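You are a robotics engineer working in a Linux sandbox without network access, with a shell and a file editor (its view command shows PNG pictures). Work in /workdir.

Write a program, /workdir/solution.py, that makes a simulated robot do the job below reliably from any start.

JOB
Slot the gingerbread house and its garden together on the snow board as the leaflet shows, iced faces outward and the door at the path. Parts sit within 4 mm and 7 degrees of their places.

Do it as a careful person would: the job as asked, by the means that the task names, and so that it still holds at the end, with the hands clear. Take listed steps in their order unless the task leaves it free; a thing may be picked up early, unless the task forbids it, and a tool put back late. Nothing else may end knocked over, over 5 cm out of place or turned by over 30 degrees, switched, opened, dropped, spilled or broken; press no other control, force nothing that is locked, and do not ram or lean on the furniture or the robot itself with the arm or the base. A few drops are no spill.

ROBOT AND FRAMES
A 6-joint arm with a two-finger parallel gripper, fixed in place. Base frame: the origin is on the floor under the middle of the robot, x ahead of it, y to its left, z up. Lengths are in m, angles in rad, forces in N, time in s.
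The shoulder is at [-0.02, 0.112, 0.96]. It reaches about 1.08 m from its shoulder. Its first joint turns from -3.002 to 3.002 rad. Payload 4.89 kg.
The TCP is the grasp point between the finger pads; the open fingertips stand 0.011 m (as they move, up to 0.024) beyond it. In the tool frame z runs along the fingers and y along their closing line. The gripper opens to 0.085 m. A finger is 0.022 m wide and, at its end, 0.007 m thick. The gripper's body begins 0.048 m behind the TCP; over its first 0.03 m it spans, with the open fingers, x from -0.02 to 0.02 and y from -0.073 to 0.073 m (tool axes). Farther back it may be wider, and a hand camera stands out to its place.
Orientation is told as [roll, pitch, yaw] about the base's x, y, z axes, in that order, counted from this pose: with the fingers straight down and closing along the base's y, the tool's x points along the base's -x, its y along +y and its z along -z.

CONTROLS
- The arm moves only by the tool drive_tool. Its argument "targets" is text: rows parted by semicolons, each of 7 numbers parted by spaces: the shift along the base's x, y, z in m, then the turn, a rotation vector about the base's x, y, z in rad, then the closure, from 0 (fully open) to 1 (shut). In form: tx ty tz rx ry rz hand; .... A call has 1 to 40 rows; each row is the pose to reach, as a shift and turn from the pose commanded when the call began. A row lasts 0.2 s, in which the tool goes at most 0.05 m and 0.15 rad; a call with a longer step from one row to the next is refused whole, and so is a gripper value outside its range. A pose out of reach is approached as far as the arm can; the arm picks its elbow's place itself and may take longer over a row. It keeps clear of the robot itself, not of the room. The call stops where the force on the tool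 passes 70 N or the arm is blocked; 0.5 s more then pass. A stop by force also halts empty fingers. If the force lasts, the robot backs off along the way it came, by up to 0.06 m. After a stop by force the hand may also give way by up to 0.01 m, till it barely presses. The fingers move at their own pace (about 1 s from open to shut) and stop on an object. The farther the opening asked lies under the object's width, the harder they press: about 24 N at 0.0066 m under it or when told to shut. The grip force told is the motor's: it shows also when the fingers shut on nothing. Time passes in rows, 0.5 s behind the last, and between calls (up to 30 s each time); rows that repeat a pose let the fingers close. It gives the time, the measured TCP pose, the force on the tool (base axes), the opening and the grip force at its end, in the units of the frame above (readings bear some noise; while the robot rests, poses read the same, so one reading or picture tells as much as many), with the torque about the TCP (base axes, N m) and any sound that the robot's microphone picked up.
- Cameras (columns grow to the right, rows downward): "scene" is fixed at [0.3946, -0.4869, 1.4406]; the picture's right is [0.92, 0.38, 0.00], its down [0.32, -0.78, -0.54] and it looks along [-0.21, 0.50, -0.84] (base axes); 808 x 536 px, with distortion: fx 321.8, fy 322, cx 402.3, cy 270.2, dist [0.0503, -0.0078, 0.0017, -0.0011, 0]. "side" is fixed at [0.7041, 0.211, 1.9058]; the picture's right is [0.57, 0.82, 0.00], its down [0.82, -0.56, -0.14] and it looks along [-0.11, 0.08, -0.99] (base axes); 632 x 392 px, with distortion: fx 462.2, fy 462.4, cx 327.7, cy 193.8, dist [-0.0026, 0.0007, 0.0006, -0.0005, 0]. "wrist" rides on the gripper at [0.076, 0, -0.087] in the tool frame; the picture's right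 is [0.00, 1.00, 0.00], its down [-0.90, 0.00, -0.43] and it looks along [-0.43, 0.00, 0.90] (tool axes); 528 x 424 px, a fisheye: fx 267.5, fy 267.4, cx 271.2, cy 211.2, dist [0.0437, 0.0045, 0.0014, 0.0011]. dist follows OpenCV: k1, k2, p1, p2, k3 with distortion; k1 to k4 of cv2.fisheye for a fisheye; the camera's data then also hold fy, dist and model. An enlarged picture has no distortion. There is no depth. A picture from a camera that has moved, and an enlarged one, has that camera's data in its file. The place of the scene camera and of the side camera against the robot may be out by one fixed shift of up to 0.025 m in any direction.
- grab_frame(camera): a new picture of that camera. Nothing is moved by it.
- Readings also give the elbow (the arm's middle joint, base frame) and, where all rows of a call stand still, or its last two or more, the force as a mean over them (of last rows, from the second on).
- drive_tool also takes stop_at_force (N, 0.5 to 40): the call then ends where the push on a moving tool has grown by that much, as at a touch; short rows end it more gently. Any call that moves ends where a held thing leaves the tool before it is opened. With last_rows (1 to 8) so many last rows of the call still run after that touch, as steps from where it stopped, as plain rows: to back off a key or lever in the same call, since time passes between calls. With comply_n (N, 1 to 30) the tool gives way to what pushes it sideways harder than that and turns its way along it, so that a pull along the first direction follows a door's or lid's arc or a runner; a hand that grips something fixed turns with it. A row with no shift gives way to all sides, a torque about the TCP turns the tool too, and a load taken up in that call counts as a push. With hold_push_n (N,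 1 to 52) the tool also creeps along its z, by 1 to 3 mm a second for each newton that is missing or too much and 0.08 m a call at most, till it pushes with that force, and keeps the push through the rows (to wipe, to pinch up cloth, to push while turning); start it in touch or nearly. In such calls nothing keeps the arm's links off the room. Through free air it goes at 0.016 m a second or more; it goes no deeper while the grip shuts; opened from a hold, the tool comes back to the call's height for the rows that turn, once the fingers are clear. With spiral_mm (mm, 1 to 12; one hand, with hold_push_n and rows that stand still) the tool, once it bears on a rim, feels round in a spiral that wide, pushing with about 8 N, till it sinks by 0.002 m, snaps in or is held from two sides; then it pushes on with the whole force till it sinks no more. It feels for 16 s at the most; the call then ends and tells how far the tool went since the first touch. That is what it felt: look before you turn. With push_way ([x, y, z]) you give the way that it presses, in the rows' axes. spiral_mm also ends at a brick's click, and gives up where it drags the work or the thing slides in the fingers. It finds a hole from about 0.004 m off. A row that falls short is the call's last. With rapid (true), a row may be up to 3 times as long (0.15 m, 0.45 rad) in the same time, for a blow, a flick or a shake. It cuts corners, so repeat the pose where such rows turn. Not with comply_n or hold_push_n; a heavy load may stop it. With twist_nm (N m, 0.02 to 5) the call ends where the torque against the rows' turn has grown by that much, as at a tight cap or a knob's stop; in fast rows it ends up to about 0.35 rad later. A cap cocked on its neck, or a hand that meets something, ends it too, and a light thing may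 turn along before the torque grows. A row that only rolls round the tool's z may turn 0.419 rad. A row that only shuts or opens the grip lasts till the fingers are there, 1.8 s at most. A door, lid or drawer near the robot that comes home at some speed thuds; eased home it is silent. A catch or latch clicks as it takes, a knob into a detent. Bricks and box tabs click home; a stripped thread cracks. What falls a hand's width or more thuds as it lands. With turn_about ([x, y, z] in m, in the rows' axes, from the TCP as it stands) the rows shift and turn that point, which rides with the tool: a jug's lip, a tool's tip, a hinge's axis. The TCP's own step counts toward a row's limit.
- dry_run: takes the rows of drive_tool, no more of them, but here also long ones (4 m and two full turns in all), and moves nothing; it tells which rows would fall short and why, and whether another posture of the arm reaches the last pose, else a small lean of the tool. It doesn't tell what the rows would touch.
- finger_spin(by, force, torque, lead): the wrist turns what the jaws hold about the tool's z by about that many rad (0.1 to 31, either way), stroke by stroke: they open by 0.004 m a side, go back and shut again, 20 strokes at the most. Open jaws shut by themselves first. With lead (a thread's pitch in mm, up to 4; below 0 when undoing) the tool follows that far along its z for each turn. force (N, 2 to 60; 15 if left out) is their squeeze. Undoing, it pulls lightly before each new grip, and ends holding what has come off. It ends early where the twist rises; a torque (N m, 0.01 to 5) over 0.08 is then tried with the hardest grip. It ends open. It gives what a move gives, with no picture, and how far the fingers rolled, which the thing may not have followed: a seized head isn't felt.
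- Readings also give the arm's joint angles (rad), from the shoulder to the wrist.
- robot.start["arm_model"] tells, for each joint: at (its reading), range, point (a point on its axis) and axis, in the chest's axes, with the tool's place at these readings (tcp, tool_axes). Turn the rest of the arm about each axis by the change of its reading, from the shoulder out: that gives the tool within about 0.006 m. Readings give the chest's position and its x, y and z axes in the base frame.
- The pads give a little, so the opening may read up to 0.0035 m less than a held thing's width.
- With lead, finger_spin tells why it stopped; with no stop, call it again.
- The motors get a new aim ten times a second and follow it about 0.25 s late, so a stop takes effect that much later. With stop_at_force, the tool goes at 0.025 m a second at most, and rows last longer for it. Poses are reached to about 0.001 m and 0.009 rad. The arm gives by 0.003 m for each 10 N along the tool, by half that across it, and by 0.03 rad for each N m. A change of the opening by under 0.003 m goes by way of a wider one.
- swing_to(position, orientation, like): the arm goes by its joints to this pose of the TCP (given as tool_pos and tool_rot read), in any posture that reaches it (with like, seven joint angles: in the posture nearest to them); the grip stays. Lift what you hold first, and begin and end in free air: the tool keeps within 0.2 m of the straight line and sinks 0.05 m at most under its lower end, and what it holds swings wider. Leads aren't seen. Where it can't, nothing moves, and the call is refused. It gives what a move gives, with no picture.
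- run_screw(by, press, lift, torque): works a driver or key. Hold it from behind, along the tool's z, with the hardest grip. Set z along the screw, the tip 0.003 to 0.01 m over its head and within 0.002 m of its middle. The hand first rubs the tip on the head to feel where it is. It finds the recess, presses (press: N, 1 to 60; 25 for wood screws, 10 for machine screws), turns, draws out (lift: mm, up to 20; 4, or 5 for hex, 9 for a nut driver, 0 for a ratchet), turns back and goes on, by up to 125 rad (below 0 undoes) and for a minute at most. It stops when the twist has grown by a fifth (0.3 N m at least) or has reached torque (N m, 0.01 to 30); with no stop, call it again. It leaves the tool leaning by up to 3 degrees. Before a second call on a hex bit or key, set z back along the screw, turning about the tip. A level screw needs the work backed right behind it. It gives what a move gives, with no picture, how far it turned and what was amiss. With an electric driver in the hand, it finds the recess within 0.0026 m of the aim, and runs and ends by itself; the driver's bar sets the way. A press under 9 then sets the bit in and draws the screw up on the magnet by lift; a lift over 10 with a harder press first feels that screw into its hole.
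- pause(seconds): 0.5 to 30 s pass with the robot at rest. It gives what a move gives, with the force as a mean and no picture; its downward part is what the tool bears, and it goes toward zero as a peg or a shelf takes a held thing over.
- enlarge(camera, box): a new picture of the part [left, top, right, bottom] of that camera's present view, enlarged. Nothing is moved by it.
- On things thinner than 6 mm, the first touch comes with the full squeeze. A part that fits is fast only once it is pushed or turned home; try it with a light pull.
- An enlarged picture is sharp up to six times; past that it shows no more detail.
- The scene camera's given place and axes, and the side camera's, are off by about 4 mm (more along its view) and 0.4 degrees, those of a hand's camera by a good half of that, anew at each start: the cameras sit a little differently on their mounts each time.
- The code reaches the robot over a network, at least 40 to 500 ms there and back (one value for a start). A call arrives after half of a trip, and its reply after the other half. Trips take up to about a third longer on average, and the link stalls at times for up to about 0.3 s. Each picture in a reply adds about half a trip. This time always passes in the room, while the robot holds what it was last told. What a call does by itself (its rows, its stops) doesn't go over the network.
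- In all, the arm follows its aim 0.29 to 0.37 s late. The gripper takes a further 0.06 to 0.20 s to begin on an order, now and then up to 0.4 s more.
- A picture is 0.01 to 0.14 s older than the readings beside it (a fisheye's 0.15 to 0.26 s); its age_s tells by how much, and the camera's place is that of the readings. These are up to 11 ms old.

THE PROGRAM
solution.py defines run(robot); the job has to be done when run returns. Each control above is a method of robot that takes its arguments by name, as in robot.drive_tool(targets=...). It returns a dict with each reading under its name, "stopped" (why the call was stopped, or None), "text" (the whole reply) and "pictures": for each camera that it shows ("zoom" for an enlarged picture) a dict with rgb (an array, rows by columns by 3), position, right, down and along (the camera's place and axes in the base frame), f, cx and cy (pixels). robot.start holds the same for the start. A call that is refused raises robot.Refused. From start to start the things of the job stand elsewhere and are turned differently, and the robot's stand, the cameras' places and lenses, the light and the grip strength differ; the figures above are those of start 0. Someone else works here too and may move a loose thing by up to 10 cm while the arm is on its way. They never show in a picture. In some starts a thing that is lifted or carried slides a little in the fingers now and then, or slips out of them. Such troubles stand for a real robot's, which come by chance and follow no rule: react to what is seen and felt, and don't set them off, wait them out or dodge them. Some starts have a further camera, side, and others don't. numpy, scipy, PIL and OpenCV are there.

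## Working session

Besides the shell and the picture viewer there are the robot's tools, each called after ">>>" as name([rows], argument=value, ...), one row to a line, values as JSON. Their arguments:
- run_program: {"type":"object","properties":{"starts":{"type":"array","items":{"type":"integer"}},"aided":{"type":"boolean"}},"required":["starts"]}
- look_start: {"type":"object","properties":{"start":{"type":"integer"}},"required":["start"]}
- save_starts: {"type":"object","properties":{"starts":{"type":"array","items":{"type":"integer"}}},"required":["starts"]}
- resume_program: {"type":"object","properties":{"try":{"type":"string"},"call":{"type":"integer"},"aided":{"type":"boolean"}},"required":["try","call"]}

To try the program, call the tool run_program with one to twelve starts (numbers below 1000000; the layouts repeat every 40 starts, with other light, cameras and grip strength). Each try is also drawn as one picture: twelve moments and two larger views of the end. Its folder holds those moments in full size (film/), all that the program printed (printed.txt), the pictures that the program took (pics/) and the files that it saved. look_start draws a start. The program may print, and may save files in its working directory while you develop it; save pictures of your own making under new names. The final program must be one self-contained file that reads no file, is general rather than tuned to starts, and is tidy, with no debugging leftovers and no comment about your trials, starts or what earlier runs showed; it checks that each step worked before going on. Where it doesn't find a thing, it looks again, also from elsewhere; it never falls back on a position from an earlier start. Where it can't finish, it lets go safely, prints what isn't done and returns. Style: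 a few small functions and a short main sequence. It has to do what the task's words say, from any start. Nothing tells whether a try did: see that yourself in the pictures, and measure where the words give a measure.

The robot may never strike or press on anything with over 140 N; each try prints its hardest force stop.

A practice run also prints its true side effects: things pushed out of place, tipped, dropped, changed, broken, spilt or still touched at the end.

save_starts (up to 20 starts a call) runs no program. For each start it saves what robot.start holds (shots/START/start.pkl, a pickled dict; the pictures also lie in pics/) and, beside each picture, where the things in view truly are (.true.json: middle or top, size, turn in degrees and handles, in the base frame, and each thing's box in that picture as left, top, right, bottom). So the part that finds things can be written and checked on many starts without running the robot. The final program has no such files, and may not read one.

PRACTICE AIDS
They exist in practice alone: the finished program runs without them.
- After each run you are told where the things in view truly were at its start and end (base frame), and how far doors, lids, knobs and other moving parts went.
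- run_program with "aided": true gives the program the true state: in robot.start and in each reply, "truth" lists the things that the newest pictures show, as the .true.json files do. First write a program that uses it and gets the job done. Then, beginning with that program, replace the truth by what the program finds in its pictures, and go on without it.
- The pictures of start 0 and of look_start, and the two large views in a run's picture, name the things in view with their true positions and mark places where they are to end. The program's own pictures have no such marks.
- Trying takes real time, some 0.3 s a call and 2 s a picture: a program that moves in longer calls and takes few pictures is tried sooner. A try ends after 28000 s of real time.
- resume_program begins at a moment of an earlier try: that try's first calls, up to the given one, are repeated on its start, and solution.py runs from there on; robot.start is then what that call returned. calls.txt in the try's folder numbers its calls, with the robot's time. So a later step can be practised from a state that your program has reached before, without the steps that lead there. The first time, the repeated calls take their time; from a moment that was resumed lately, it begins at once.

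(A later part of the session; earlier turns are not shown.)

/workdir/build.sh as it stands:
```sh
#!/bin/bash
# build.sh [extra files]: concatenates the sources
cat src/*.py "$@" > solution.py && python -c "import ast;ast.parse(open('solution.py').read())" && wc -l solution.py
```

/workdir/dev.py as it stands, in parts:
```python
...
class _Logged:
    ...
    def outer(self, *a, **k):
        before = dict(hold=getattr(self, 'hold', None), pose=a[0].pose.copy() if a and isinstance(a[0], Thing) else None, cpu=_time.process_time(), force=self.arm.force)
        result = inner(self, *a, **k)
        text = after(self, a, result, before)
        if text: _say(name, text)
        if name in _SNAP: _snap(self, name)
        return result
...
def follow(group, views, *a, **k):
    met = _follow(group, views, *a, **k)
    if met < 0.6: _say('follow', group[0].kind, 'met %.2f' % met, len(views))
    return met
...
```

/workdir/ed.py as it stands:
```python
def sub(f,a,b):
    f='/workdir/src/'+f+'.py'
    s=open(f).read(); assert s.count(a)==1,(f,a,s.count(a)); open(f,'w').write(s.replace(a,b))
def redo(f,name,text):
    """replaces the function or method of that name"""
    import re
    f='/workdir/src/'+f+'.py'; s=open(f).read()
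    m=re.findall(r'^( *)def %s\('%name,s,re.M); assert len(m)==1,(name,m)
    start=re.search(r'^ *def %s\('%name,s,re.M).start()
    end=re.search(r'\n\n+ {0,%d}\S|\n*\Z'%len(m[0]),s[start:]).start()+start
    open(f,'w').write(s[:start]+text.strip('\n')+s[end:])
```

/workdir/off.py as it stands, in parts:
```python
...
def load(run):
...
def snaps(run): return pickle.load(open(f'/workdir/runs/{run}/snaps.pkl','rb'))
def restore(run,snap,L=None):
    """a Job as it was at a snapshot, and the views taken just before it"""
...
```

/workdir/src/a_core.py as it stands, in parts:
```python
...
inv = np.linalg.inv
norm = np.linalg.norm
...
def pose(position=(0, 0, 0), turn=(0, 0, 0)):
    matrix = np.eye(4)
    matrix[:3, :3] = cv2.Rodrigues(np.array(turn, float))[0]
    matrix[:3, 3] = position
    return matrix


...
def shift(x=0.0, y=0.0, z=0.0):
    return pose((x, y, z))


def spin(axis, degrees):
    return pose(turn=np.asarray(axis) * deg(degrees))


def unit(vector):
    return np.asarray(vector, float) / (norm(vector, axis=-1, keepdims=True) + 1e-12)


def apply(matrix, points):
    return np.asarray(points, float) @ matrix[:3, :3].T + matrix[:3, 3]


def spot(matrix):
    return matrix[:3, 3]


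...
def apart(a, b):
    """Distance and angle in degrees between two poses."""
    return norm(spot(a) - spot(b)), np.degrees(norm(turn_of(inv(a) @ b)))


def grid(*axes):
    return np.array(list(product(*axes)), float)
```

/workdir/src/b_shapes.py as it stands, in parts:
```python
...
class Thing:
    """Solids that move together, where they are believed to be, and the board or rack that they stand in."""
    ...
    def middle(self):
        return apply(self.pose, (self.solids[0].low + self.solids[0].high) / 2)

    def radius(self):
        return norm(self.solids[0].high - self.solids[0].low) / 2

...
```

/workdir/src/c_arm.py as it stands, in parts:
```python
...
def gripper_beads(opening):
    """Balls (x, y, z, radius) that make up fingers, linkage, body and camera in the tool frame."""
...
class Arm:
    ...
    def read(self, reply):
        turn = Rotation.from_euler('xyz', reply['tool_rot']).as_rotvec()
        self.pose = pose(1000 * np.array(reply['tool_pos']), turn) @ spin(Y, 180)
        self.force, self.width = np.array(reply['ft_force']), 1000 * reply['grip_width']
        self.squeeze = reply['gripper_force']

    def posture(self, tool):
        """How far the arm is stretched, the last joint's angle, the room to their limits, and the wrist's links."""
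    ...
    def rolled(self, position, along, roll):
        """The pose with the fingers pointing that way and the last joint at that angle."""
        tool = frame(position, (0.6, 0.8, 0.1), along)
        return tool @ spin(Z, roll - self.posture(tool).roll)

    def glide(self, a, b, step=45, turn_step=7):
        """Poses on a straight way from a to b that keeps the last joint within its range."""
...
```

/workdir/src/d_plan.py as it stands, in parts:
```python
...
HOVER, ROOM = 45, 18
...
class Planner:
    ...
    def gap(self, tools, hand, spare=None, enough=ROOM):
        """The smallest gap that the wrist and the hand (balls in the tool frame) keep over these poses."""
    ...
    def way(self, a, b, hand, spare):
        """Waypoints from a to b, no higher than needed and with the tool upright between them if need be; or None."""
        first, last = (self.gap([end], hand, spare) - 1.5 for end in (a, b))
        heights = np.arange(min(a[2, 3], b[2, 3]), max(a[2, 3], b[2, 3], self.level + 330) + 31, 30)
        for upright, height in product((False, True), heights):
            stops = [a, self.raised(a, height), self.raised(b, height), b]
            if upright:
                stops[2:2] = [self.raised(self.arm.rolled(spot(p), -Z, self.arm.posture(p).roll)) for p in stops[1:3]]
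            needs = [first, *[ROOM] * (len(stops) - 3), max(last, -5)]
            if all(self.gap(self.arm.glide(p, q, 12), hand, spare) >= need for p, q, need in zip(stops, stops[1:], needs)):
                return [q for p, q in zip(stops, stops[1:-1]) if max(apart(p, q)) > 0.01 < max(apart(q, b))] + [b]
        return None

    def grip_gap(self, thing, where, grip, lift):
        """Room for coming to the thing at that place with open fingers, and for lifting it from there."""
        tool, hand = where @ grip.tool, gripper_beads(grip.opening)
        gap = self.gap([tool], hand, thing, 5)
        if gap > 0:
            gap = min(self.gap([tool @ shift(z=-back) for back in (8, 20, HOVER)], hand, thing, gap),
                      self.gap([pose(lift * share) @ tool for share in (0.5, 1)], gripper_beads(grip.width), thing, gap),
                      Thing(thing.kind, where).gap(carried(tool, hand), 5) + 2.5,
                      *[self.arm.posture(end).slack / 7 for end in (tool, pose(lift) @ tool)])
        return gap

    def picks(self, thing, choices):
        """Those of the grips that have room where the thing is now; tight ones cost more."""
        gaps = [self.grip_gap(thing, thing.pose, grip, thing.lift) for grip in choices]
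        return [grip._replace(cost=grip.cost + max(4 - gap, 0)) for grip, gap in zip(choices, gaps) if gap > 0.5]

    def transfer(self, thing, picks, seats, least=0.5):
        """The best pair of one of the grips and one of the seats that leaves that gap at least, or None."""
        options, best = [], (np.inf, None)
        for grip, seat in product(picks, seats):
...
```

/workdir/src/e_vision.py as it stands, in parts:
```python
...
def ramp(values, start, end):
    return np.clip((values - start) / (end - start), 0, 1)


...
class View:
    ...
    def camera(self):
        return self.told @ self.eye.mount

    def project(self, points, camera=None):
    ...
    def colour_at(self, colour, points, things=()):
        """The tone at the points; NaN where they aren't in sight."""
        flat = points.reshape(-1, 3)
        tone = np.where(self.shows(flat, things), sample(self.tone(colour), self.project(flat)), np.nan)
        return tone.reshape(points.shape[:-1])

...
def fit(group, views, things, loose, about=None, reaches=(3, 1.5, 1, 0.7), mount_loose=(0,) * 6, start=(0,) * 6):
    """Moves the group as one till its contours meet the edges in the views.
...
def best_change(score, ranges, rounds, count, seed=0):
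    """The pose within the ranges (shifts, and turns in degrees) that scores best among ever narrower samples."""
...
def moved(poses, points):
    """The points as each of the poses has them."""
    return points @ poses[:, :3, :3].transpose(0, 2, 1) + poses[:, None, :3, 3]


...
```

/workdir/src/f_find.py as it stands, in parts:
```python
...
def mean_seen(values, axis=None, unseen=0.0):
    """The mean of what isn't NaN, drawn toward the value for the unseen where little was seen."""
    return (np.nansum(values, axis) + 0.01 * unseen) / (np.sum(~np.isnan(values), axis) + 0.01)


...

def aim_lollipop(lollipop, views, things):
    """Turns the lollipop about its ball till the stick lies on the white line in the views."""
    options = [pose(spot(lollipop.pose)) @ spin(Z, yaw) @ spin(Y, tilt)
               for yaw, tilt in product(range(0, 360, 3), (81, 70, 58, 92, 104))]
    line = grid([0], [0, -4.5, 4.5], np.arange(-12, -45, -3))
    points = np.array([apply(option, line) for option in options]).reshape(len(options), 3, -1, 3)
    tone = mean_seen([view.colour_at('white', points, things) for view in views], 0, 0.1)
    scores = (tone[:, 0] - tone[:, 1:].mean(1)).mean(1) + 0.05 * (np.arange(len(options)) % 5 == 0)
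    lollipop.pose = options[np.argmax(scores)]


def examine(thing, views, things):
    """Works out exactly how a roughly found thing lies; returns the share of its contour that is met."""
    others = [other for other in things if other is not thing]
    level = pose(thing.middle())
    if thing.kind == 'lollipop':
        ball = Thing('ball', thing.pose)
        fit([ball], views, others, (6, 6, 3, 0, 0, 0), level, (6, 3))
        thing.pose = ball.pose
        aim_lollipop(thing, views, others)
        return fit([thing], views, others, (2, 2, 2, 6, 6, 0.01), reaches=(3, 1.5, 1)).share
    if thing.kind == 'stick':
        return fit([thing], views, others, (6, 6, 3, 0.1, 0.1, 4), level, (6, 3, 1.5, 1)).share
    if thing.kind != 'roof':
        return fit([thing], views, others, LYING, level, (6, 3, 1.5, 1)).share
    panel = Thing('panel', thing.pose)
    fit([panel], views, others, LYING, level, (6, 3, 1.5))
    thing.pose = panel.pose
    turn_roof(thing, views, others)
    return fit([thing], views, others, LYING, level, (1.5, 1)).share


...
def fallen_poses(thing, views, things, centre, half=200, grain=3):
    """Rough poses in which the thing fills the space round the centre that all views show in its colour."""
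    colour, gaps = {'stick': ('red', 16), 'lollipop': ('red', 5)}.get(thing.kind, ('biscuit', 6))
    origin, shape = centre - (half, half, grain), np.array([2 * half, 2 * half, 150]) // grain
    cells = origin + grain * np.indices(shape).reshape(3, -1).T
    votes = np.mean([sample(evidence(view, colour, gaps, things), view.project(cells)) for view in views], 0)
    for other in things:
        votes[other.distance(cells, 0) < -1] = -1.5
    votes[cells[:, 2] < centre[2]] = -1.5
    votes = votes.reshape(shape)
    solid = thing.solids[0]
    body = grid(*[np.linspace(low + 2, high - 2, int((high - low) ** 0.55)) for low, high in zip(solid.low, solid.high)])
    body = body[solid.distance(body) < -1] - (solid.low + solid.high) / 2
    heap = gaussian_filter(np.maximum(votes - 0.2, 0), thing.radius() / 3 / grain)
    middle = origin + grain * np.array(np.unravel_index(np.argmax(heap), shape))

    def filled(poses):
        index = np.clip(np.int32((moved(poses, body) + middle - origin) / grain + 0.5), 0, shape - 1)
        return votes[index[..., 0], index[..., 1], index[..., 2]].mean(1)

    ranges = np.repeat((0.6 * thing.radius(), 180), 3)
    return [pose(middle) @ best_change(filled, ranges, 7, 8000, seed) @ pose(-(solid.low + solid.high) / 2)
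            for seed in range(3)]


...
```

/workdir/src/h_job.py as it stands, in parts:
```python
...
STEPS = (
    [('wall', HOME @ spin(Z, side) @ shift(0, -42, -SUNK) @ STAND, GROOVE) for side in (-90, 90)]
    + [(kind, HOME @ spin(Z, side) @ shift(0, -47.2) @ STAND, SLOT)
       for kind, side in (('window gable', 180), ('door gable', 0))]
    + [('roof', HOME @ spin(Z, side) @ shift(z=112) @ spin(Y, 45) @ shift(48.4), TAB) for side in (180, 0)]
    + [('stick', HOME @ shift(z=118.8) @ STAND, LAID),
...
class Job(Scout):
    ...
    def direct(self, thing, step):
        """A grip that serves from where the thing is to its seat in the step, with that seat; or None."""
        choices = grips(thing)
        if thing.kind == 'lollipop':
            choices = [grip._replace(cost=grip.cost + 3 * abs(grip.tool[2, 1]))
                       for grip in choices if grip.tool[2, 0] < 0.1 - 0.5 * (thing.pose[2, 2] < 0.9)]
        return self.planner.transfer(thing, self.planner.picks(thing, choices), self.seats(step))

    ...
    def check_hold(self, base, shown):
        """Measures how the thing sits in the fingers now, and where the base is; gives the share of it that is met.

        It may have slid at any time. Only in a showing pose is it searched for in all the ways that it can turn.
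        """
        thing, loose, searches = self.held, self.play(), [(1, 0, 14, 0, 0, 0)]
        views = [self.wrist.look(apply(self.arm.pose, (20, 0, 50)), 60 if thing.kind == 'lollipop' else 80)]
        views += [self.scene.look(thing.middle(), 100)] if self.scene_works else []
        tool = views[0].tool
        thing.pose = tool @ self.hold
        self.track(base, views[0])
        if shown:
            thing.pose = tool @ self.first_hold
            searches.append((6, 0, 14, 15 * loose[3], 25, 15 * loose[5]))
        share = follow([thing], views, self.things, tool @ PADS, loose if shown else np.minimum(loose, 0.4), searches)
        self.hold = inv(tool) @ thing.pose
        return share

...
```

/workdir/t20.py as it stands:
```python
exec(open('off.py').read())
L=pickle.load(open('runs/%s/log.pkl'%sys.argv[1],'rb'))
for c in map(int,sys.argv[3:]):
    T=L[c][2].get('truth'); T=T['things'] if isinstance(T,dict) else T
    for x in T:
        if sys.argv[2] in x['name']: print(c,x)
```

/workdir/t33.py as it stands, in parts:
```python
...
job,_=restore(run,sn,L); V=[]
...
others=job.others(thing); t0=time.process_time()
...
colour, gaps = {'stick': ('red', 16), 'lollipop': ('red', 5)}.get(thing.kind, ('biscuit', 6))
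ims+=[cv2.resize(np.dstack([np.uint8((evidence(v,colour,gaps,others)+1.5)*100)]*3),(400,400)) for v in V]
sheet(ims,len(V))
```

View /workdir/tmp_m.png

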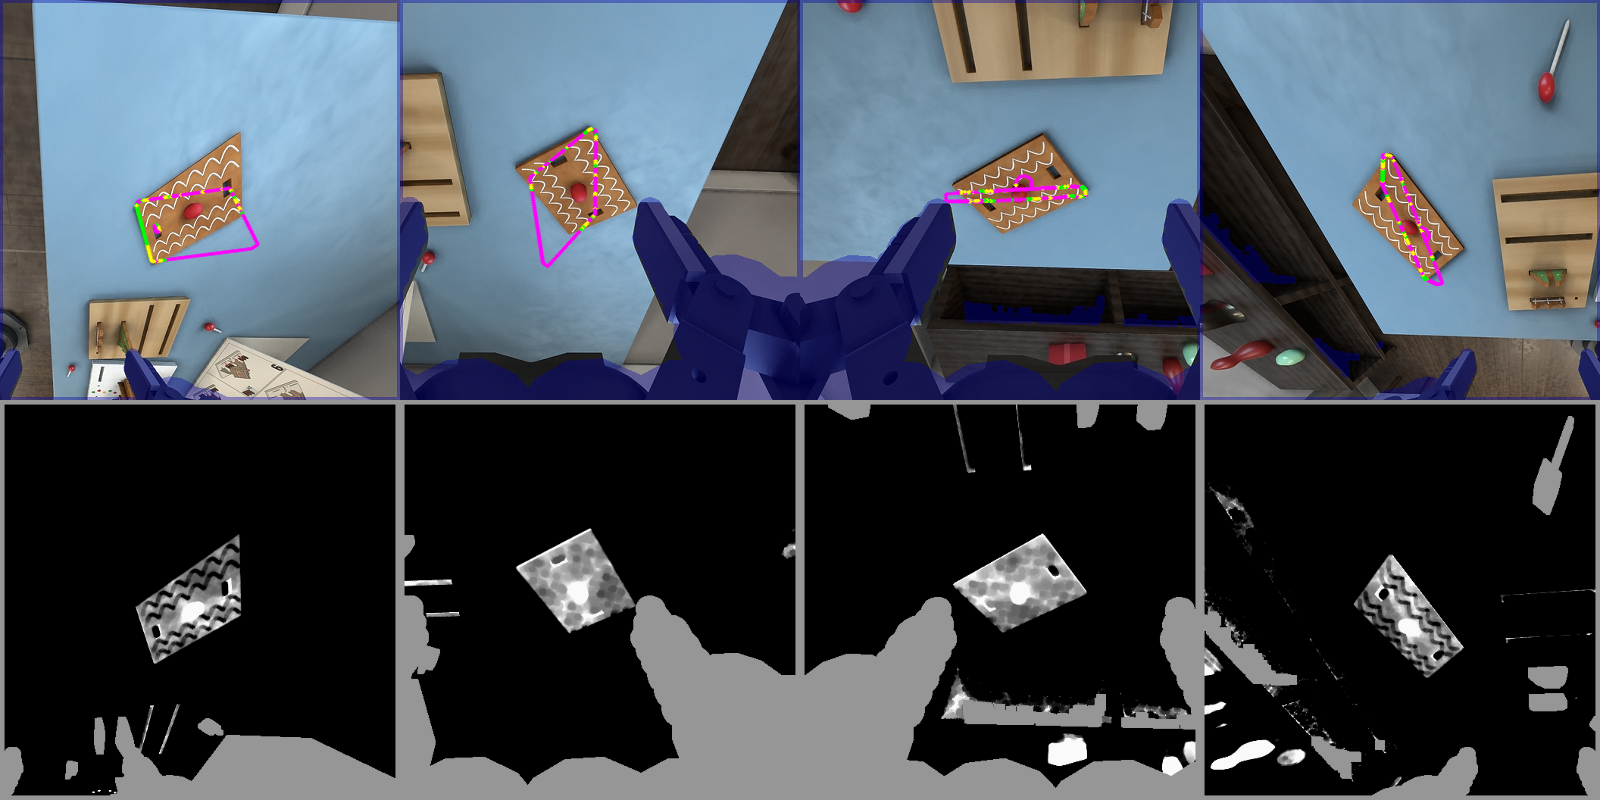

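```bash
cd /workdir && python - <<'E'
exec(open('ed.py').read())
redo('f_find','evidence','''
def evidence(view, colour, gaps, things, centre):
    """For each pixel: 1 where the colour shows, gaps in it closed; -1.5 where not; 0 where known things stand."""
    tone = ramp(view.tone(colour) + (view.tone('yellow') if colour == 'biscuit' else 0), 0.1, 0.45)
    size = int(gaps * norm(view.project(centre + np.eye(3)) - view.project(centre), axis=1).max()) | 1
    tone = cv2.morphologyEx(tone, cv2.MORPH_CLOSE, cv2.getStructuringElement(cv2.MORPH_ELLIPSE, (min(size, 61),) * 2))
    free = view.free.copy()
    for thing in things:
        for solid in thing.solids if thing.kind not in ('board', 'rack') else []:
            corners = np.int32(np.clip(view.project(apply(thing.pose, solid.corners)), -9000, 9000))
            cv2.fillConvexPoly(free, cv2.convexHull(corners), 0)
    return (2.5 * tone - 1.5) * cv2.erode(free, np.ones((5, 5)))
''')
sub('f_find',"evidence(view, colour, gaps, things), view","evidence(view, colour, gaps, things, centre), view")
sub('f_find',"""    ranges = np.repeat((0.6 * thing.radius(), 180), 3)
    return [pose(middle) @ best_change(filled, ranges, 7, 8000, seed) @ pose(-(solid.low + solid.high) / 2)
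            for seed in range(3)]""","""    return [pose(middle) @ best_change(filled, [0.6 * thing.radius()] * 3 + [tilt, tilt, 180], 7, 8000, seed)
            @ pose(-(solid.low + solid.high) / 2) for seed, tilt in enumerate((0, 25, 180, 180))]""")
redo('f_find','aim_lollipop','''
def aim_lollipop(lollipop, views, things):
    """Turns the lollipop about its ball till the stick lies on the white line in the views.

    On the snow board the line shows only by its shaded sides.
    """
    tilts = (81, 70, 58, 92, 104)
    options = [pose(spot(lollipop.pose)) @ spin(Z, yaw) @ spin(Y, tilt) for yaw in range(0, 360, 2) for tilt in tilts]
    lines, contrasts = moved(np.array(options), grid([0], [0], np.arange(-12, -45, -3))), []
    for view in views:
        across = unit(np.cross(lines[:, :1] - lines[:, 1:2], lines - spot(view.camera())))
        white, bright = (view.colour_at(colour, lines + np.multiply.outer((0, width, -width), across), things)
                         for colour, width in (('white', 4.5), ('snow', 2.3)))
        contrasts.append(white[0] - white[1:].mean(0) + 2 * (bright[0] - bright[1:].max(0)))
    scores = mean_seen(contrasts, 0).mean(1) + 0.05 * (np.arange(len(options)) % len(tilts) == 0)
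    lollipop.pose = options[np.argmax(scores)]
''')
sub('d_plan',"""> 0.01 < max(apart(q, b))] + [b]
        return None
""","""> 0.01 < max(apart(q, b))] + [b]
        return self.roam((a, b), (min(first, 3), min(last, 3)), hand, spare) if last > -5 else None

    def roam(self, ends, end_gaps, hand, spare):
        \"\"\"A way out of tight places, found by growing random branches from both ends till they meet; or None.\"\"\"
        def free(p, q):
            return all(self.gap([tool], hand, spare) >= min(
                ROOM / 2, *[gap + 0.06 * apart(tool, end)[0] for end, gap in zip(ends, end_gaps)])
                for tool in self.arm.glide(p, q, 8))

        chance, trees = np.random.default_rng(0), [[[end]] for end in ends]
        for side in (0, 1) * 300:
            branch = trees[side][chance.integers(len(trees[side]))]
            tip = self.arm.rolled(chance.normal(spot(branch[-1]) + 40 * Z, 45), chance.normal(branch[-1][:3, 2], 0.2),
                                  chance.normal(0.9 * self.arm.posture(branch[-1]).roll, 20))
            if free(branch[-1], tip):
                trees[side].append(branch + [tip])
                other = min(trees[1 - side], key=lambda other: np.dot(apart(other[-1], tip), (1, 3)))
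                if free(tip, other[-1]):
                    return (branch + [tip] + other[::-1])[::-1 if side else 1][1:]
        return None
""")
sub('h_job',"""        self.hold = inv(tool) @ thing.pose
        return share""","""        if shown and share < 0.5 and thing.kind == 'lollipop':
            share = follow([thing], views, self.things, tool @ self.first_hold, (3,) * 5 + (0,), [(5, 5, 5, 180, 180, 0)])
        self.hold = inv(tool) @ thing.pose
        return share""")
E
sed -i 's/evidence(v,colour,gaps,others)/evidence(v,colour,gaps,others,centre)/' t33.py
python t33.py 020_start4 roof 175 177 179 181;  python t33.py 020_start0 lollipop 354 356 358 360 | tail -4; python t33.py 020_start0 lollipop 362 365 368 | tail -2; python t20.py 020_start0 lolli 368 | cut -c1-170
cat > t34.py <<'E'
exec(open('off.py').read())
for run,kind,step in (('020_start1','wall',0),('020_start8','window gable',2)):
    L=load(run); job,_=restore(run,snaps(run)[-1],L)
    t=min([t for t in job.things if t.kind==kind],key=lambda t:t.middle()[2])
    grip,seat=job.direct(t,STEPS[step]); b=t.pose@grip.tool@shift(z=-HOVER); a=job.arm.aim
    t0=time.process_time(); w=job.planner.way(a,b,gripper_beads(19),None)
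    print(run,job.arm.posture(a)[:3],job.arm.posture(b)[:3],time.process_time()-t0)
    for p in w or []: print('   ',spot(p),p[:3,2],np.round(job.arm.posture(p)[:3]))
E
python t34.py
```

```text
020_start4 roof [737.6  792.1  739.85] cpu 10.615240793999998
  rough [740.86 798.88 740.52] [0. 0. 1.] [0.82 0.57 0.  ]
  rough [740.82 798.76 741.43] [-0.01 -0.    1.  ] [0.82 0.57 0.01]
  rough [742.   799.5  744.08] [0.02 0.02 1.  ] [-0.82 -0.58  0.03]
  rough [740.81 798.67 743.82] [-0.03 -0.01 -1.  ] [-0.82 -0.57  0.02]
   [  0.36 643.  ] [740.53 799.56 744.13] [0.01 0.   1.  ] [ 0.82  0.57 -0.01]
   [  0.36 646.  ] [740.52 799.55 744.13] [0.01 0.   1.  ] [ 0.82  0.57 -0.01]
   [   0.65 1149.  ] [740.39 799.31 743.96] [0.01 0.   1.  ] [-0.82 -0.57  0.01]
   [  0.61 588.  ] [740.36 799.63 744.31] [-0.01 -0.01 -1.  ] [-0.83 -0.56  0.02]
   [  0.61 594.  ] [740.42 799.64 744.19] [-0.01 -0.01 -1.  ] [-0.83 -0.56  0.01]
   [  0.61 594.  ] [740.42 799.64 744.19] [-0.01 -0.01 -1.  ] [ 0.83  0.56 -0.01]
   [   0.65 1165.  ] [740.4  799.31 743.91] [ 0.01 -0.    1.  ] [-0.82 -0.57  0.01]
   [  0.84 223.  ] [547.86 379.99 765.59] [-0.98 -0.12  0.14] [ 0.12 -0.99 -0.  ]
   [  0.84 223.  ] [547.86 379.99 765.59] [-0.98 -0.12  0.14] [ 0.12 -0.99 -0.  ]
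   [  0.84 223.  ] [547.86 379.99 765.59] [-0.98 -0.12  0.14] [ 0.12 -0.99 -0.  ]
   [  0.84 223.  ] [547.86 379.99 765.59] [-0.98 -0.12  0.14] [ 0.12 -0.99 -0.  ]
   [  0.77 155.  ] [548.17 380.2  766.04] [-0.98 -0.09  0.17] [ 0.09 -1.    0.  ]
   [  0.77 155.  ] [548.17 380.2  766.04] [-0.98 -0.09  0.17] [ 0.09 -1.    0.  ]
368 {'name': 'red lollipop', 'centre': [0.566, 0.382, 0.762], 'size': [0.018, 0.018, 0.055], 'yaw': 88.0, 'tilt': 81, 'foot_top_z': [0.745, 0.779]}
368 {'name': 'red lollipop', 'centre': [0.652, -0.027, 0.746], 'size': [0.018, 0.018, 0.055], 'yaw': -152.0, 'tilt': 81, 'foot_top_z': [0.731, 0.761]}
020_start1 (np.float64(360.8939909264441), np.float64(-80.85685184961847), np.float64(110.89399092644408)) (np.float64(630.7568904571793), np.float64(90.0), np.float64(13.189070154040882)) 2.177742071
    [492.56 260.76 870.72] [ 0.02  0.17 -0.99] [389. -47. 139.]
    [397.02 390.42 824.13] [ 0.45 -0.88 -0.16] [601.  72.  29.]
    [426.96 374.6  743.47] [ 0.5  -0.87  0.  ] [631.  90.  13.]
020_start8 (np.float64(513.988547662723), np.float64(93.27409093892162), np.float64(155.45181812215677)) (np.float64(562.1680840079276), np.float64(90.00000000000004), np.float64(-2.7253395419577497)) 2.880511813
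    [366.16 538.26 878.92] [ 0.02 -0.11 -0.99] [551. 110. 122.]
    [305.05 483.54 743.32] [ 1.  0. -0.] [562.  90.  -3.]
```

```bash
cd /workdir && python - <<'E'
exec(open('ed.py').read())
sub('h_job',"""            share = follow([thing], views, self.things, tool @ self.first_hold, (3,) * 5 + (0,), [(5, 5, 5, 180, 180, 0)])
""","""            thing.pose = tool @ self.first_hold
            share = examine_lollipop(thing, views, self.others(thing), range(0, 180, 5))
""")
redo('f_find','aim_lollipop','''
def examine_lollipop(lollipop, views, things, tilts=(81, 70, 58, 92, 104)):
    """Fits the ball, then turns the stick onto the white line in the views; returns the share of contour that is met.

    On the snow board the line shows only by its shaded sides. The first of the tilts is the likeliest.
    """
    ball = Thing('ball', pose(spot(lollipop.pose)))
    fit([ball], views, things, (6, 6, 3, 0, 0, 0), reaches=(6, 3))
    options = [ball.pose @ spin(Z, yaw) @ spin(Y, tilt) for yaw in range(0, 360, 2) for tilt in tilts]
    lines, contrasts = moved(np.array(options), grid([0], [0], np.arange(-12, -45, -3))), []
    for view in views:
        across = unit(np.cross(lines[:, :1] - lines[:, 1:2], lines - spot(view.camera())))
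        white, bright = (view.colour_at(colour, lines + np.multiply.outer((0, width, -width), across), things)
                         for colour, width in (('white', 4.5), ('snow', 2.3)))
        contrasts.append(white[0] - white[1:].mean(0) + 2 * (bright[0] - bright[1:].max(0)))
    scores = mean_seen(contrasts, 0).mean(1) + 0.05 * (np.arange(len(options)) % len(tilts) == 0)
    lollipop.pose = options[np.argmax(scores)]
    return fit([lollipop], views, things, (2, 2, 2, 6, 6, 0), reaches=(3, 1.5, 1)).share
''')
sub('f_find',"""        ball = Thing('ball', thing.pose)
        fit([ball], views, others, (6, 6, 3, 0, 0, 0), level, (6, 3))
        thing.pose = ball.pose
        aim_lollipop(thing, views, others)
        return fit([thing], views, others, (2, 2, 2, 6, 6, 0.01), reaches=(3, 1.5, 1)).share
""","""        return examine_lollipop(thing, views, others)
""")
sub('f_find',"""        examine(thing, views, things)
        return fit([thing], views, things, (1, 1, 1, 3, 3, 0.01))""","""        examine_lollipop(thing, views, things, (81, 92, 104, 70, 58, 45, 30, 15))
        return fit([thing], views, things, (1, 1, 1, 3, 3, 0))""")
E
./build.sh dev.py; python t33.py 020_start0 lollipop 362 365 368 | tail -1
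```

```text
1823 solution.py
   [  0.77 155.  ] [548.17 380.2  766.04] [-0.98 -0.09  0.17] [ 0.09 -1.    0.  ]
```

>>> run_program(starts=[0,1,4,8,9,10], aided=true)

```text
start 0: the program ran to its end; ended at 654 s after 301 calls; force stops 0; side effects: none; picture: runs/021_start0/film.png
truly, at the start (base frame, m): gingerbread side wall middle [0.69, 0.536, 0.782], turned -90.0 degrees; gingerbread door gable middle [0.74, 0.537, 0.801], turned -90.0 degrees; gingerbread roof panel middle [0.587, 0.762, 0.752], turned 35.0 degrees; gingerbread fence middle [0.59, 0.536, 0.767], turned -90.0 degrees; forked fir half middle [0.64, 0.536, 0.783], turned -90.0 degrees; red lollipop middle [0.504, 0.516, 0.746], turned 148.0 degrees; gingerbread side wall middle [0.679, 0.067, 0.782], turned -86.0 degrees; gingerbread window gable middle [0.729, 0.07, 0.801], turned -86.0 degrees; gingerbread roof panel middle [0.678, -0.165, 0.752], turned 33.0 degrees; gingerbread fence middle [0.58, 0.06, 0.767], turned -86.0 degrees; pointed fir half middle [0.63, 0.063, 0.785], turned -86.0 degrees; red lollipop middle [0.652, -0.027, 0.746], turned -152.0 degrees; peppermint stick middle [0.559, -0.127, 0.754], turned -13.0 degrees; grooved snow board middle [0.64, 0.3, 0.748], turned -90.0 degrees; biscuit rack middle [0.665, 0.536, 0.748], turned -90.0 degrees
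truly, at the end (base frame, m): gingerbread side wall middle [0.675, 0.364, 0.782], turned -180.0 degrees; gingerbread door gable middle [0.627, 0.322, 0.812], turned -90.0 degrees; gingerbread roof panel middle [0.674, 0.366, 0.841], turned 90.0 degrees; gingerbread fence middle [0.59, 0.536, 0.767], turned -90.0 degrees; forked fir half middle [0.63, 0.203, 0.783], turned -90.0 degrees; red lollipop middle [0.504, 0.516, 0.746], turned 148.0 degrees; gingerbread side wall middle [0.674, 0.28, 0.782], turned 0.0 degrees; gingerbread window gable middle [0.721, 0.323, 0.812], turned 90.0 degrees; gingerbread roof panel middle [0.674, 0.279, 0.841], turned -90.0 degrees; gingerbread fence middle [0.58, 0.06, 0.767], turned -86.0 degrees; pointed fir half middle [0.48, 0.188, 0.743], turned -78.0 degrees; red lollipop middle [0.652, -0.027, 0.746], turned -152.0 degrees; peppermint stick middle [0.674, 0.323, 0.874], turned -89.0 degrees; biscuit rack middle [0.654, 0.065, 0.748], turned -86.0 degrees; grooved snow board middle [0.64, 0.3, 0.748], turned -90.0 degrees; wooden rest middle [0.56, -0.127, 0.747], turned -13.0 degrees
drops {'pointed fir': [0, 0.6405602057250883, False], 'lollipop': [0, 0.5194676634873322, False]}
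[280] held thing FORCED DROP pointed fir [531.  212.5 885.2]
[300] lost found pointed fir [480.2 187.9 743.8] yaw 101.6 z-axis [0.   0.02 1.  ] y-axis [-0.98 -0.2   0.01] belief-true [ 0.2 -0.1  0.8] tilt 90 cpu 10
[300] detour pointed fir [480.2 187.9 743.8] yaw 101.6: NONE cpu 0.1
Stopped, because the pointed fir cannot be taken where it is.
Not done: pointed fir, lollipop, lollipop, fence, fence

start 1: the program ran to its end; ended at 1076 s after 507 calls; force stops 0; side effects: none; picture: runs/021_start1/film.png
truly, at the start (base frame, m): gingerbread side wall middle [0.763, 0.533, 0.782], turned -94.0 degrees; gingerbread door gable middle [0.813, 0.53, 0.801], turned -94.0 degrees; gingerbread roof panel middle [0.706, 0.734, 0.752], turned -20.0 degrees; gingerbread fence middle [0.664, 0.54, 0.767], turned -94.0 degrees; forked fir half middle [0.714, 0.537, 0.783], turned -94.0 degrees; red lollipop middle [0.626, 0.578, 0.746], turned 33.0 degrees; gingerbread side wall middle [0.655, 0.063, 0.782], turned -86.0 degrees; gingerbread window gable middle [0.705, 0.067, 0.801], turned -86.0 degrees; gingerbread roof panel middle [0.788, -0.132, 0.752], turned -77.0 degrees; gingerbread fence middle [0.555, 0.056, 0.767], turned -86.0 degrees; pointed fir half middle [0.605, 0.06, 0.785], turned -86.0 degrees; red lollipop middle [0.672, -0.079, 0.746], turned -156.0 degrees; peppermint stick middle [0.531, -0.099, 0.754], turned -12.0 degrees
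truly, at the end (base frame, m): gingerbread side wall middle [0.723, 0.364, 0.782], turned 180.0 degrees; gingerbread door gable middle [0.676, 0.321, 0.812], turned -90.0 degrees; gingerbread roof panel middle [0.723, 0.365, 0.841], turned 90.0 degrees; gingerbread fence middle [0.664, 0.54, 0.767], turned -94.0 degrees; forked fir half middle [0.68, 0.203, 0.783], turned -90.0 degrees; red lollipop middle [0.608, 0.348, 0.772], turned -13.0 degrees; gingerbread side wall middle [0.723, 0.28, 0.782], turned 0.0 degrees; gingerbread window gable middle [0.771, 0.321, 0.812], turned 90.0 degrees; gingerbread roof panel middle [0.724, 0.278, 0.841], turned -90.0 degrees; gingerbread fence middle [0.555, 0.056, 0.767], turned -86.0 degrees; pointed fir half middle [0.68, 0.203, 0.796], turned 0.0 degrees; red lollipop middle [0.503, 0.31, 0.746], turned 59.0 degrees; peppermint stick middle [0.723, 0.321, 0.874], turned 90.0 degrees; grooved snow board middle [0.69, 0.3, 0.748], turned -90.0 degrees; biscuit rack middle [0.63, 0.062, 0.748], turned -86.0 degrees; biscuit rack middle [0.739, 0.535, 0.748], turned -94.0 degrees
drops {'door gable': [0, 0.658216302697243, False], 'wall': [0, 0.6149700195854209, False]}
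[37] held thing FORCED DROP wall [740.3 436.9 942.1]
[59] lost found wall [748.6 448.7 759.9] yaw -17.9 z-axis [0. 0. 1.] y-axis [ 0.31  0.95 -0.  ] belief-true [-0.4 -0.3  0.9] tilt 90 cpu 21
[59] detour wall [748.6 448.7 759.9] yaw -17.9: lean 0>0 cpu 1.5
[85] detour wall [495.  298.8 743. ] yaw 90.4: lean 0>0 cpu 1.3
[105] lost found wall [530.  264.2 744. ] yaw 83.2 z-axis [ 0. -0.  1.] y-axis [-0.99  0.12  0.  ] belief-true [0.  0.2 1. ] tilt 90 cpu 16
[105] detour wall [530.  264.2 744. ] yaw 83.2: lean 15>15 cpu 0.9
[240] held thing FORCED DROP door gable [726.3 394.5 966.7]
[261] lost found door gable [702.9 395.4 796.1] yaw -179.9 z-axis [-0.    0.67  0.74] y-axis [ 0.   -0.74  0.67] belief-true [-0.1  0.4  1.1] tilt 48 cpu 14
[261] detour door gable [702.9 395.4 796.1] yaw -179.9: lean 62>45 cpu 0.8
Stopped, because the lollipop does not go into its place.
Not done: lollipop, fence, fence

start 4: the program ran to its end; ended at 1190 s after 592 calls; force stops 0; side effects: none; picture: runs/021_start4/film.png
truly, at the start (base frame, m): gingerbread side wall middle [0.733, 0.587, 0.782], turned -85.0 degrees; gingerbread door gable middle [0.783, 0.591, 0.801], turned -85.0 degrees; gingerbread roof panel middle [0.741, 0.798, 0.752], turned 123.0 degrees; gingerbread fence middle [0.634, 0.578, 0.767], turned -85.0 degrees; forked fir half middle [0.683, 0.583, 0.783], turned -85.0 degrees; red lollipop middle [0.888, 0.597, 0.746], turned -113.0 degrees; gingerbread side wall middle [0.685, 0.112, 0.782], turned -92.0 degrees; gingerbread window gable middle [0.735, 0.11, 0.801], turned -92.0 degrees; gingerbread roof panel middle [0.958, -0.049, 0.752], turned 141.0 degrees; gingerbread fence middle [0.585, 0.115, 0.767], turned -92.0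 degrees; pointed fir half middle [0.635, 0.113, 0.785], turned -92.0 degrees; red lollipop middle [0.575, 0.443, 0.746], turned 167.0 degrees; peppermint stick middle [0.655, -0.042, 0.754], turned 32.0 degrees; wooden rest middle [0.655, -0.042, 0.747], turned 32.0 degrees; biscuit rack middle [0.66, 0.112, 0.748], turned -92.0 degrees
truly, at the end (base frame, m): gingerbread side wall middle [0.775, 0.414, 0.782], turned 180.0 degrees; gingerbread door gable middle [0.728, 0.372, 0.812], turned -90.0 degrees; gingerbread roof panel middle [0.774, 0.416, 0.841], turned 90.0 degrees; gingerbread fence middle [0.634, 0.578, 0.767], turned -85.0 degrees; forked fir half middle [0.73, 0.254, 0.783], turned -90.0 degrees; red lollipop middle [0.542, 0.332, 0.746], turned 136.0 degrees; gingerbread side wall middle [0.775, 0.33, 0.782], turned 0.0 degrees; gingerbread window gable middle [0.822, 0.372, 0.812], turned 90.0 degrees; gingerbread roof panel middle [0.775, 0.328, 0.841], turned -90.0 degrees; gingerbread fence middle [0.585, 0.115, 0.767], turned -92.0 degrees; pointed fir half middle [0.73, 0.254, 0.796], turned 180.0 degrees; red lollipop middle [0.575, 0.443, 0.746], turned 167.0 degrees; peppermint stick middle [0.774, 0.372, 0.874], turned -90.0 degrees; grooved snow board middle [0.74, 0.35, 0.748], turned -90.0 degrees; biscuit rack middle [0.66, 0.112, 0.748], turned -92.0 degrees; biscuit rack middle [0.708, 0.585, 0.748], turned -85.0 degrees
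drops {'roof': [0, 0.25781799684979334, False], 'stick': [0, 0.7747523682402228, False]}
[170] held thing FORCED DROP roof [737.4 790.6 825.8]
[194] lost found roof [738.4 797.8 743.8] yaw 123.0 z-axis [ 0. -0.  1.] y-axis [-0.84 -0.55  0.  ] belief-true [0.5 0.8 0.3] tilt 0 cpu 22
[268] held thing FORCED DROP stick [741.7 259.8 942.5]
[292] lost found stick [757.5 223.7 762.9] yaw 18.6 z-axis [0.95 0.32 0.  ] y-axis [-0. -0.  1.] belief-true [0.5 0.7 0.9] tilt 90 cpu 10
Stopped, because the lollipop does not go into its place.
Not done: lollipop, lollipop, fence, fence

start 8: the program ran to its end; ended at 360 s after 152 calls; force stops 0; side effects: none; picture: runs/021_start8/film.png
truly, at the start (base frame, m): gingerbread side wall middle [0.62, 0.62, 0.782], turned -103.0 degrees; gingerbread door gable middle [0.669, 0.609, 0.801], turned -103.0 degrees; gingerbread roof panel middle [0.702, 0.825, 0.752], turned -53.0 degrees; gingerbread fence middle [0.523, 0.642, 0.767], turned -103.0 degrees; forked fir half middle [0.572, 0.631, 0.783], turned -103.0 degrees; red lollipop middle [0.428, 0.402, 0.746], turned -87.0 degrees; gingerbread side wall middle [0.663, 0.072, 0.782], turned -79.0 degrees; gingerbread window gable middle [0.712, 0.082, 0.801], turned -79.0 degrees; gingerbread roof panel middle [0.596, -0.134, 0.752], turned -175.0 degrees; gingerbread fence middle [0.565, 0.052, 0.767], turned -79.0 degrees; pointed fir half middle [0.614, 0.062, 0.785], turned -79.0 degrees; red lollipop middle [0.446, -0.065, 0.746], turned 19.0 degrees; peppermint stick middle [0.438, 0.029, 0.754], turned -25.0 degrees; grooved snow board middle [0.59, 0.35, 0.748], turned -90.0 degrees; wooden rest middle [0.438, 0.029, 0.747], turned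 -25.0 degrees; biscuit rack middle [0.638, 0.067, 0.748], turned -79.0 degrees
truly, at the end (base frame, m): gingerbread side wall middle [0.623, 0.414, 0.782], turned -180.0 degrees; gingerbread door gable middle [0.669, 0.609, 0.801], turned -103.0 degrees; gingerbread roof panel middle [0.702, 0.825, 0.752], turned -53.0 degrees; gingerbread fence middle [0.523, 0.642, 0.767], turned -103.0 degrees; forked fir half middle [0.572, 0.631, 0.783], turned -103.0 degrees; red lollipop middle [0.428, 0.402, 0.746], turned -87.0 degrees; gingerbread side wall middle [0.623, 0.33, 0.782], turned 0.0 degrees; gingerbread window gable middle [0.391, 0.501, 0.743], turned -90.0 degrees; gingerbread roof panel middle [0.596, -0.134, 0.752], turned -175.0 degrees; gingerbread fence middle [0.565, 0.052, 0.767], turned -79.0 degrees; pointed fir half middle [0.614, 0.062, 0.785], turned -79.0 degrees; red lollipop middle [0.446, -0.065, 0.746], turned 19.0 degrees; peppermint stick middle [0.438, 0.029, 0.754], turned -25.0 degrees; grooved snow board middle [0.59, 0.35, 0.748], turned -90.0 degrees; biscuit rack middle [0.596, 0.626, 0.748], turned -103.0 degrees
drops {'fence': [1, 0.6417119193570598, False], 'window gable': [0, 0.4348627751419468, False]}
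[106] held thing FORCED DROP window gable [698.  180.2 925.1]
[127] lost found window gable [694.7 254.4 759.9] yaw 170.3 z-axis [ 0.  0. -1.] y-axis [0.17 0.99 0.  ] belief-true [-0.3  0.4  0.9] tilt 90 cpu 19
[127] detour window gable [694.7 254.4 759.9] yaw 170.3: lean 0>0 cpu 1.1
Stopped, because the arm was stopped on its way.
Not done: window gable, door gable, roof, roof, stick, forked fir, pointed fir, lollipop, lollipop, fence, fence

start 9: the program ran to its end; ended at 996 s after 483 calls; force stops 0; side effects: none; picture: runs/021_start9/film.png
truly, at the start (base frame, m): gingerbread side wall middle [0.668, 0.509, 0.782], turned -82.0 degrees; gingerbread door gable middle [0.717, 0.515, 0.801], turned -82.0 degrees; gingerbread roof panel middle [0.508, 0.733, 0.752], turned 128.0 degrees; gingerbread fence middle [0.569, 0.495, 0.767], turned -82.0 degrees; forked fir half middle [0.618, 0.502, 0.783], turned -82.0 degrees; red lollipop middle [0.741, 0.273, 0.746], turned 177.0 degrees; gingerbread side wall middle [0.658, -0.017, 0.782], turned -75.0 degrees; gingerbread window gable middle [0.707, -0.004, 0.801], turned -75.0 degrees; gingerbread roof panel middle [0.636, -0.24, 0.752], turned 158.0 degrees; gingerbread fence middle [0.562, -0.042, 0.767], turned -75.0 degrees; pointed fir half middle [0.61, -0.03, 0.785], turned -75.0 degrees; red lollipop middle [0.446, 0.273, 0.746], turned -170.0 degrees; peppermint stick middle [0.477, -0.083, 0.754], turned -15.0 degrees; wooden rest middle [0.477, -0.083, 0.747], turned -16.0 degrees; biscuit rack middle [0.634, -0.023, 0.748], turned -75.0 degrees; grooved snow board middle [0.59, 0.25, 0.748], turned -90.0 degrees
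truly, at the end (base frame, m): gingerbread side wall middle [0.624, 0.314, 0.782], turned -180.0 degrees; gingerbread door gable middle [0.576, 0.272, 0.812], turned -90.0 degrees; gingerbread roof panel middle [0.623, 0.316, 0.841], turned 90.0 degrees; gingerbread fence middle [0.569, 0.495, 0.767], turned -82.0 degrees; forked fir half middle [0.579, 0.154, 0.784], turned -90.0 degrees; red lollipop middle [0.741, 0.273, 0.746], turned 177.0 degrees; gingerbread side wall middle [0.624, 0.23, 0.782], turned 0.0 degrees; gingerbread window gable middle [0.671, 0.272, 0.812], turned 90.0 degrees; gingerbread roof panel middle [0.624, 0.229, 0.841], turned -90.0 degrees; gingerbread fence middle [0.562, -0.042, 0.767], turned -75.0 degrees; pointed fir half middle [0.579, 0.154, 0.796], turned 0.0 degrees; red lollipop middle [0.508, 0.297, 0.773], turned 160.0 degrees; peppermint stick middle [0.624, 0.272, 0.874], turned -90.0 degrees; leaflet middle [0.894, 0.35, 0.873], turned -82.0 degrees; grooved snow board middle [0.59, 0.25, 0.748], turned -90.0 degrees; biscuit rack middle [0.643, 0.505, 0.748], turned -82.0 degrees
drops {'window gable': [0, 0.224473400129242, False], 'door gable': [0, 0.4912698885599879, False]}
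[112] held thing FORCED DROP window gable [699.4  50.1 907.4]
[133] lost found window gable [699.1  50.1 812.4] yaw -120.5 z-axis [-0.86  0.51 -0.  ] y-axis [-0. -0.  1.] belief-true [0.1 0.1 0.4] tilt 0 cpu 16
[174] held thing FORCED DROP door gable [671.5 433.7 925.9]
[194] lost found door gable [732.6 407.1 760. ] yaw -94.5 z-axis [ 0. -0.  1.] y-axis [ 1.   -0.08 -0.  ] belief-true [-0.4  0.1  1. ] tilt 90 cpu 13
[194] detour door gable [732.6 407.1 760. ] yaw -94.5: lean 15>15 cpu 1.4
[413] detour lollipop [442.2 291.5 747.4] yaw 99.3: lean 15>8 cpu 3.2
[419] detour lollipop [442.4 291.7 747.5] yaw 99.4: lean 15>7 cpu 3.6
Stopped, because the lollipop could not be put in its place.
Not done: lollipop, fence, fence

start 10: the program ran to its end; ended at 1340 s after 655 calls; force stops 0; side effects: none; picture: runs/021_start10/film.png
truly, at the start (base frame, m): gingerbread side wall middle [0.599, 0.538, 0.782], turned -82.0 degrees; gingerbread door gable middle [0.648, 0.545, 0.801], turned -82.0 degrees; gingerbread roof panel middle [0.622, 0.743, 0.752], turned -167.0 degrees; gingerbread fence middle [0.5, 0.523, 0.767], turned -82.0 degrees; forked fir half middle [0.549, 0.53, 0.783], turned -82.0 degrees; red lollipop middle [0.746, 0.423, 0.746], turned 142.0 degrees; gingerbread side wall middle [0.622, 0.006, 0.782], turned -91.0 degrees; gingerbread window gable middle [0.672, 0.005, 0.801], turned -91.0 degrees; gingerbread roof panel middle [0.817, -0.112, 0.752], turned -43.0 degrees; gingerbread fence middle [0.522, 0.008, 0.767], turned -91.0 degrees; pointed fir half middle [0.572, 0.007, 0.785], turned -91.0 degrees; red lollipop middle [0.778, 0.296, 0.746], turned 51.0 degrees; peppermint stick middle [0.577, -0.145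, 0.754], turned 13.0 degrees; wooden rest middle [0.577, -0.145, 0.747], turned 13.0 degrees; biscuit rack middle [0.597, 0.006, 0.748], turned -91.0 degrees
truly, at the end (base frame, m): gingerbread side wall middle [0.674, 0.314, 0.782], turned -180.0 degrees; gingerbread door gable middle [0.627, 0.272, 0.812], turned -90.0 degrees; gingerbread roof panel middle [0.675, 0.316, 0.841], turned 90.0 degrees; gingerbread fence middle [0.558, 0.348, 0.767], turned -90.0 degrees; forked fir half middle [0.63, 0.154, 0.783], turned -90.0 degrees; red lollipop middle [0.557, 0.299, 0.772], turned 135.0 degrees; gingerbread side wall middle [0.674, 0.23, 0.782], turned 0.0 degrees; gingerbread window gable middle [0.722, 0.273, 0.812], turned 90.0 degrees; gingerbread roof panel middle [0.675, 0.229, 0.841], turned -90.0 degrees; gingerbread fence middle [0.558, 0.197, 0.767], turned -90.0 degrees; pointed fir half middle [0.629, 0.154, 0.796], turned -180.0 degrees; red lollipop middle [0.557, 0.245, 0.773], turned 162.0 degrees; peppermint stick middle [0.674, 0.272, 0.874], turned -90.0 degrees; grooved snow board middle [0.64, 0.25, 0.748], turned -90.0 degrees; biscuit rack middle [0.597, 0.006, 0.748], turned -91.0 degrees; biscuit rack middle [0.574, 0.534, 0.748], turned -82.0 degrees
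drops {'roof': [1, 1.04275284260057, False], 'stick': [0, 0.9180162139168343, False]}
[176] held thing FORCED DROP roof [674.6 346.9 872.7]
[199] lost found roof [674.1 318.1 836.5] yaw 78.4 z-axis [0.11 0.71 0.7 ] y-axis [-0.98  0.18 -0.02] belief-true [0.1 0.1 0.4] tilt 46 cpu 27
[280] held thing FORCED DROP stick [664.3 227.7 966.4]
[302] lost found stick [622.8 143.4 762.5] yaw 127.2 z-axis [-0.6   0.8  -0.01] y-axis [-0.    0.01  1.  ] belief-true [-0.2  0.4  0.5] tilt 90 cpu 11
[452] straighten held thing True
[511] lost found lollipop [571.4 232.2 765.8] yaw 160.2 z-axis [-0.94  0.34  0.11] y-axis [-0.34 -0.94 -0.01] belief-true [ 0.7 -0.   1.8] tilt 81 cpu 112
[549] straighten held thing True
[644] straighten held thing True
```

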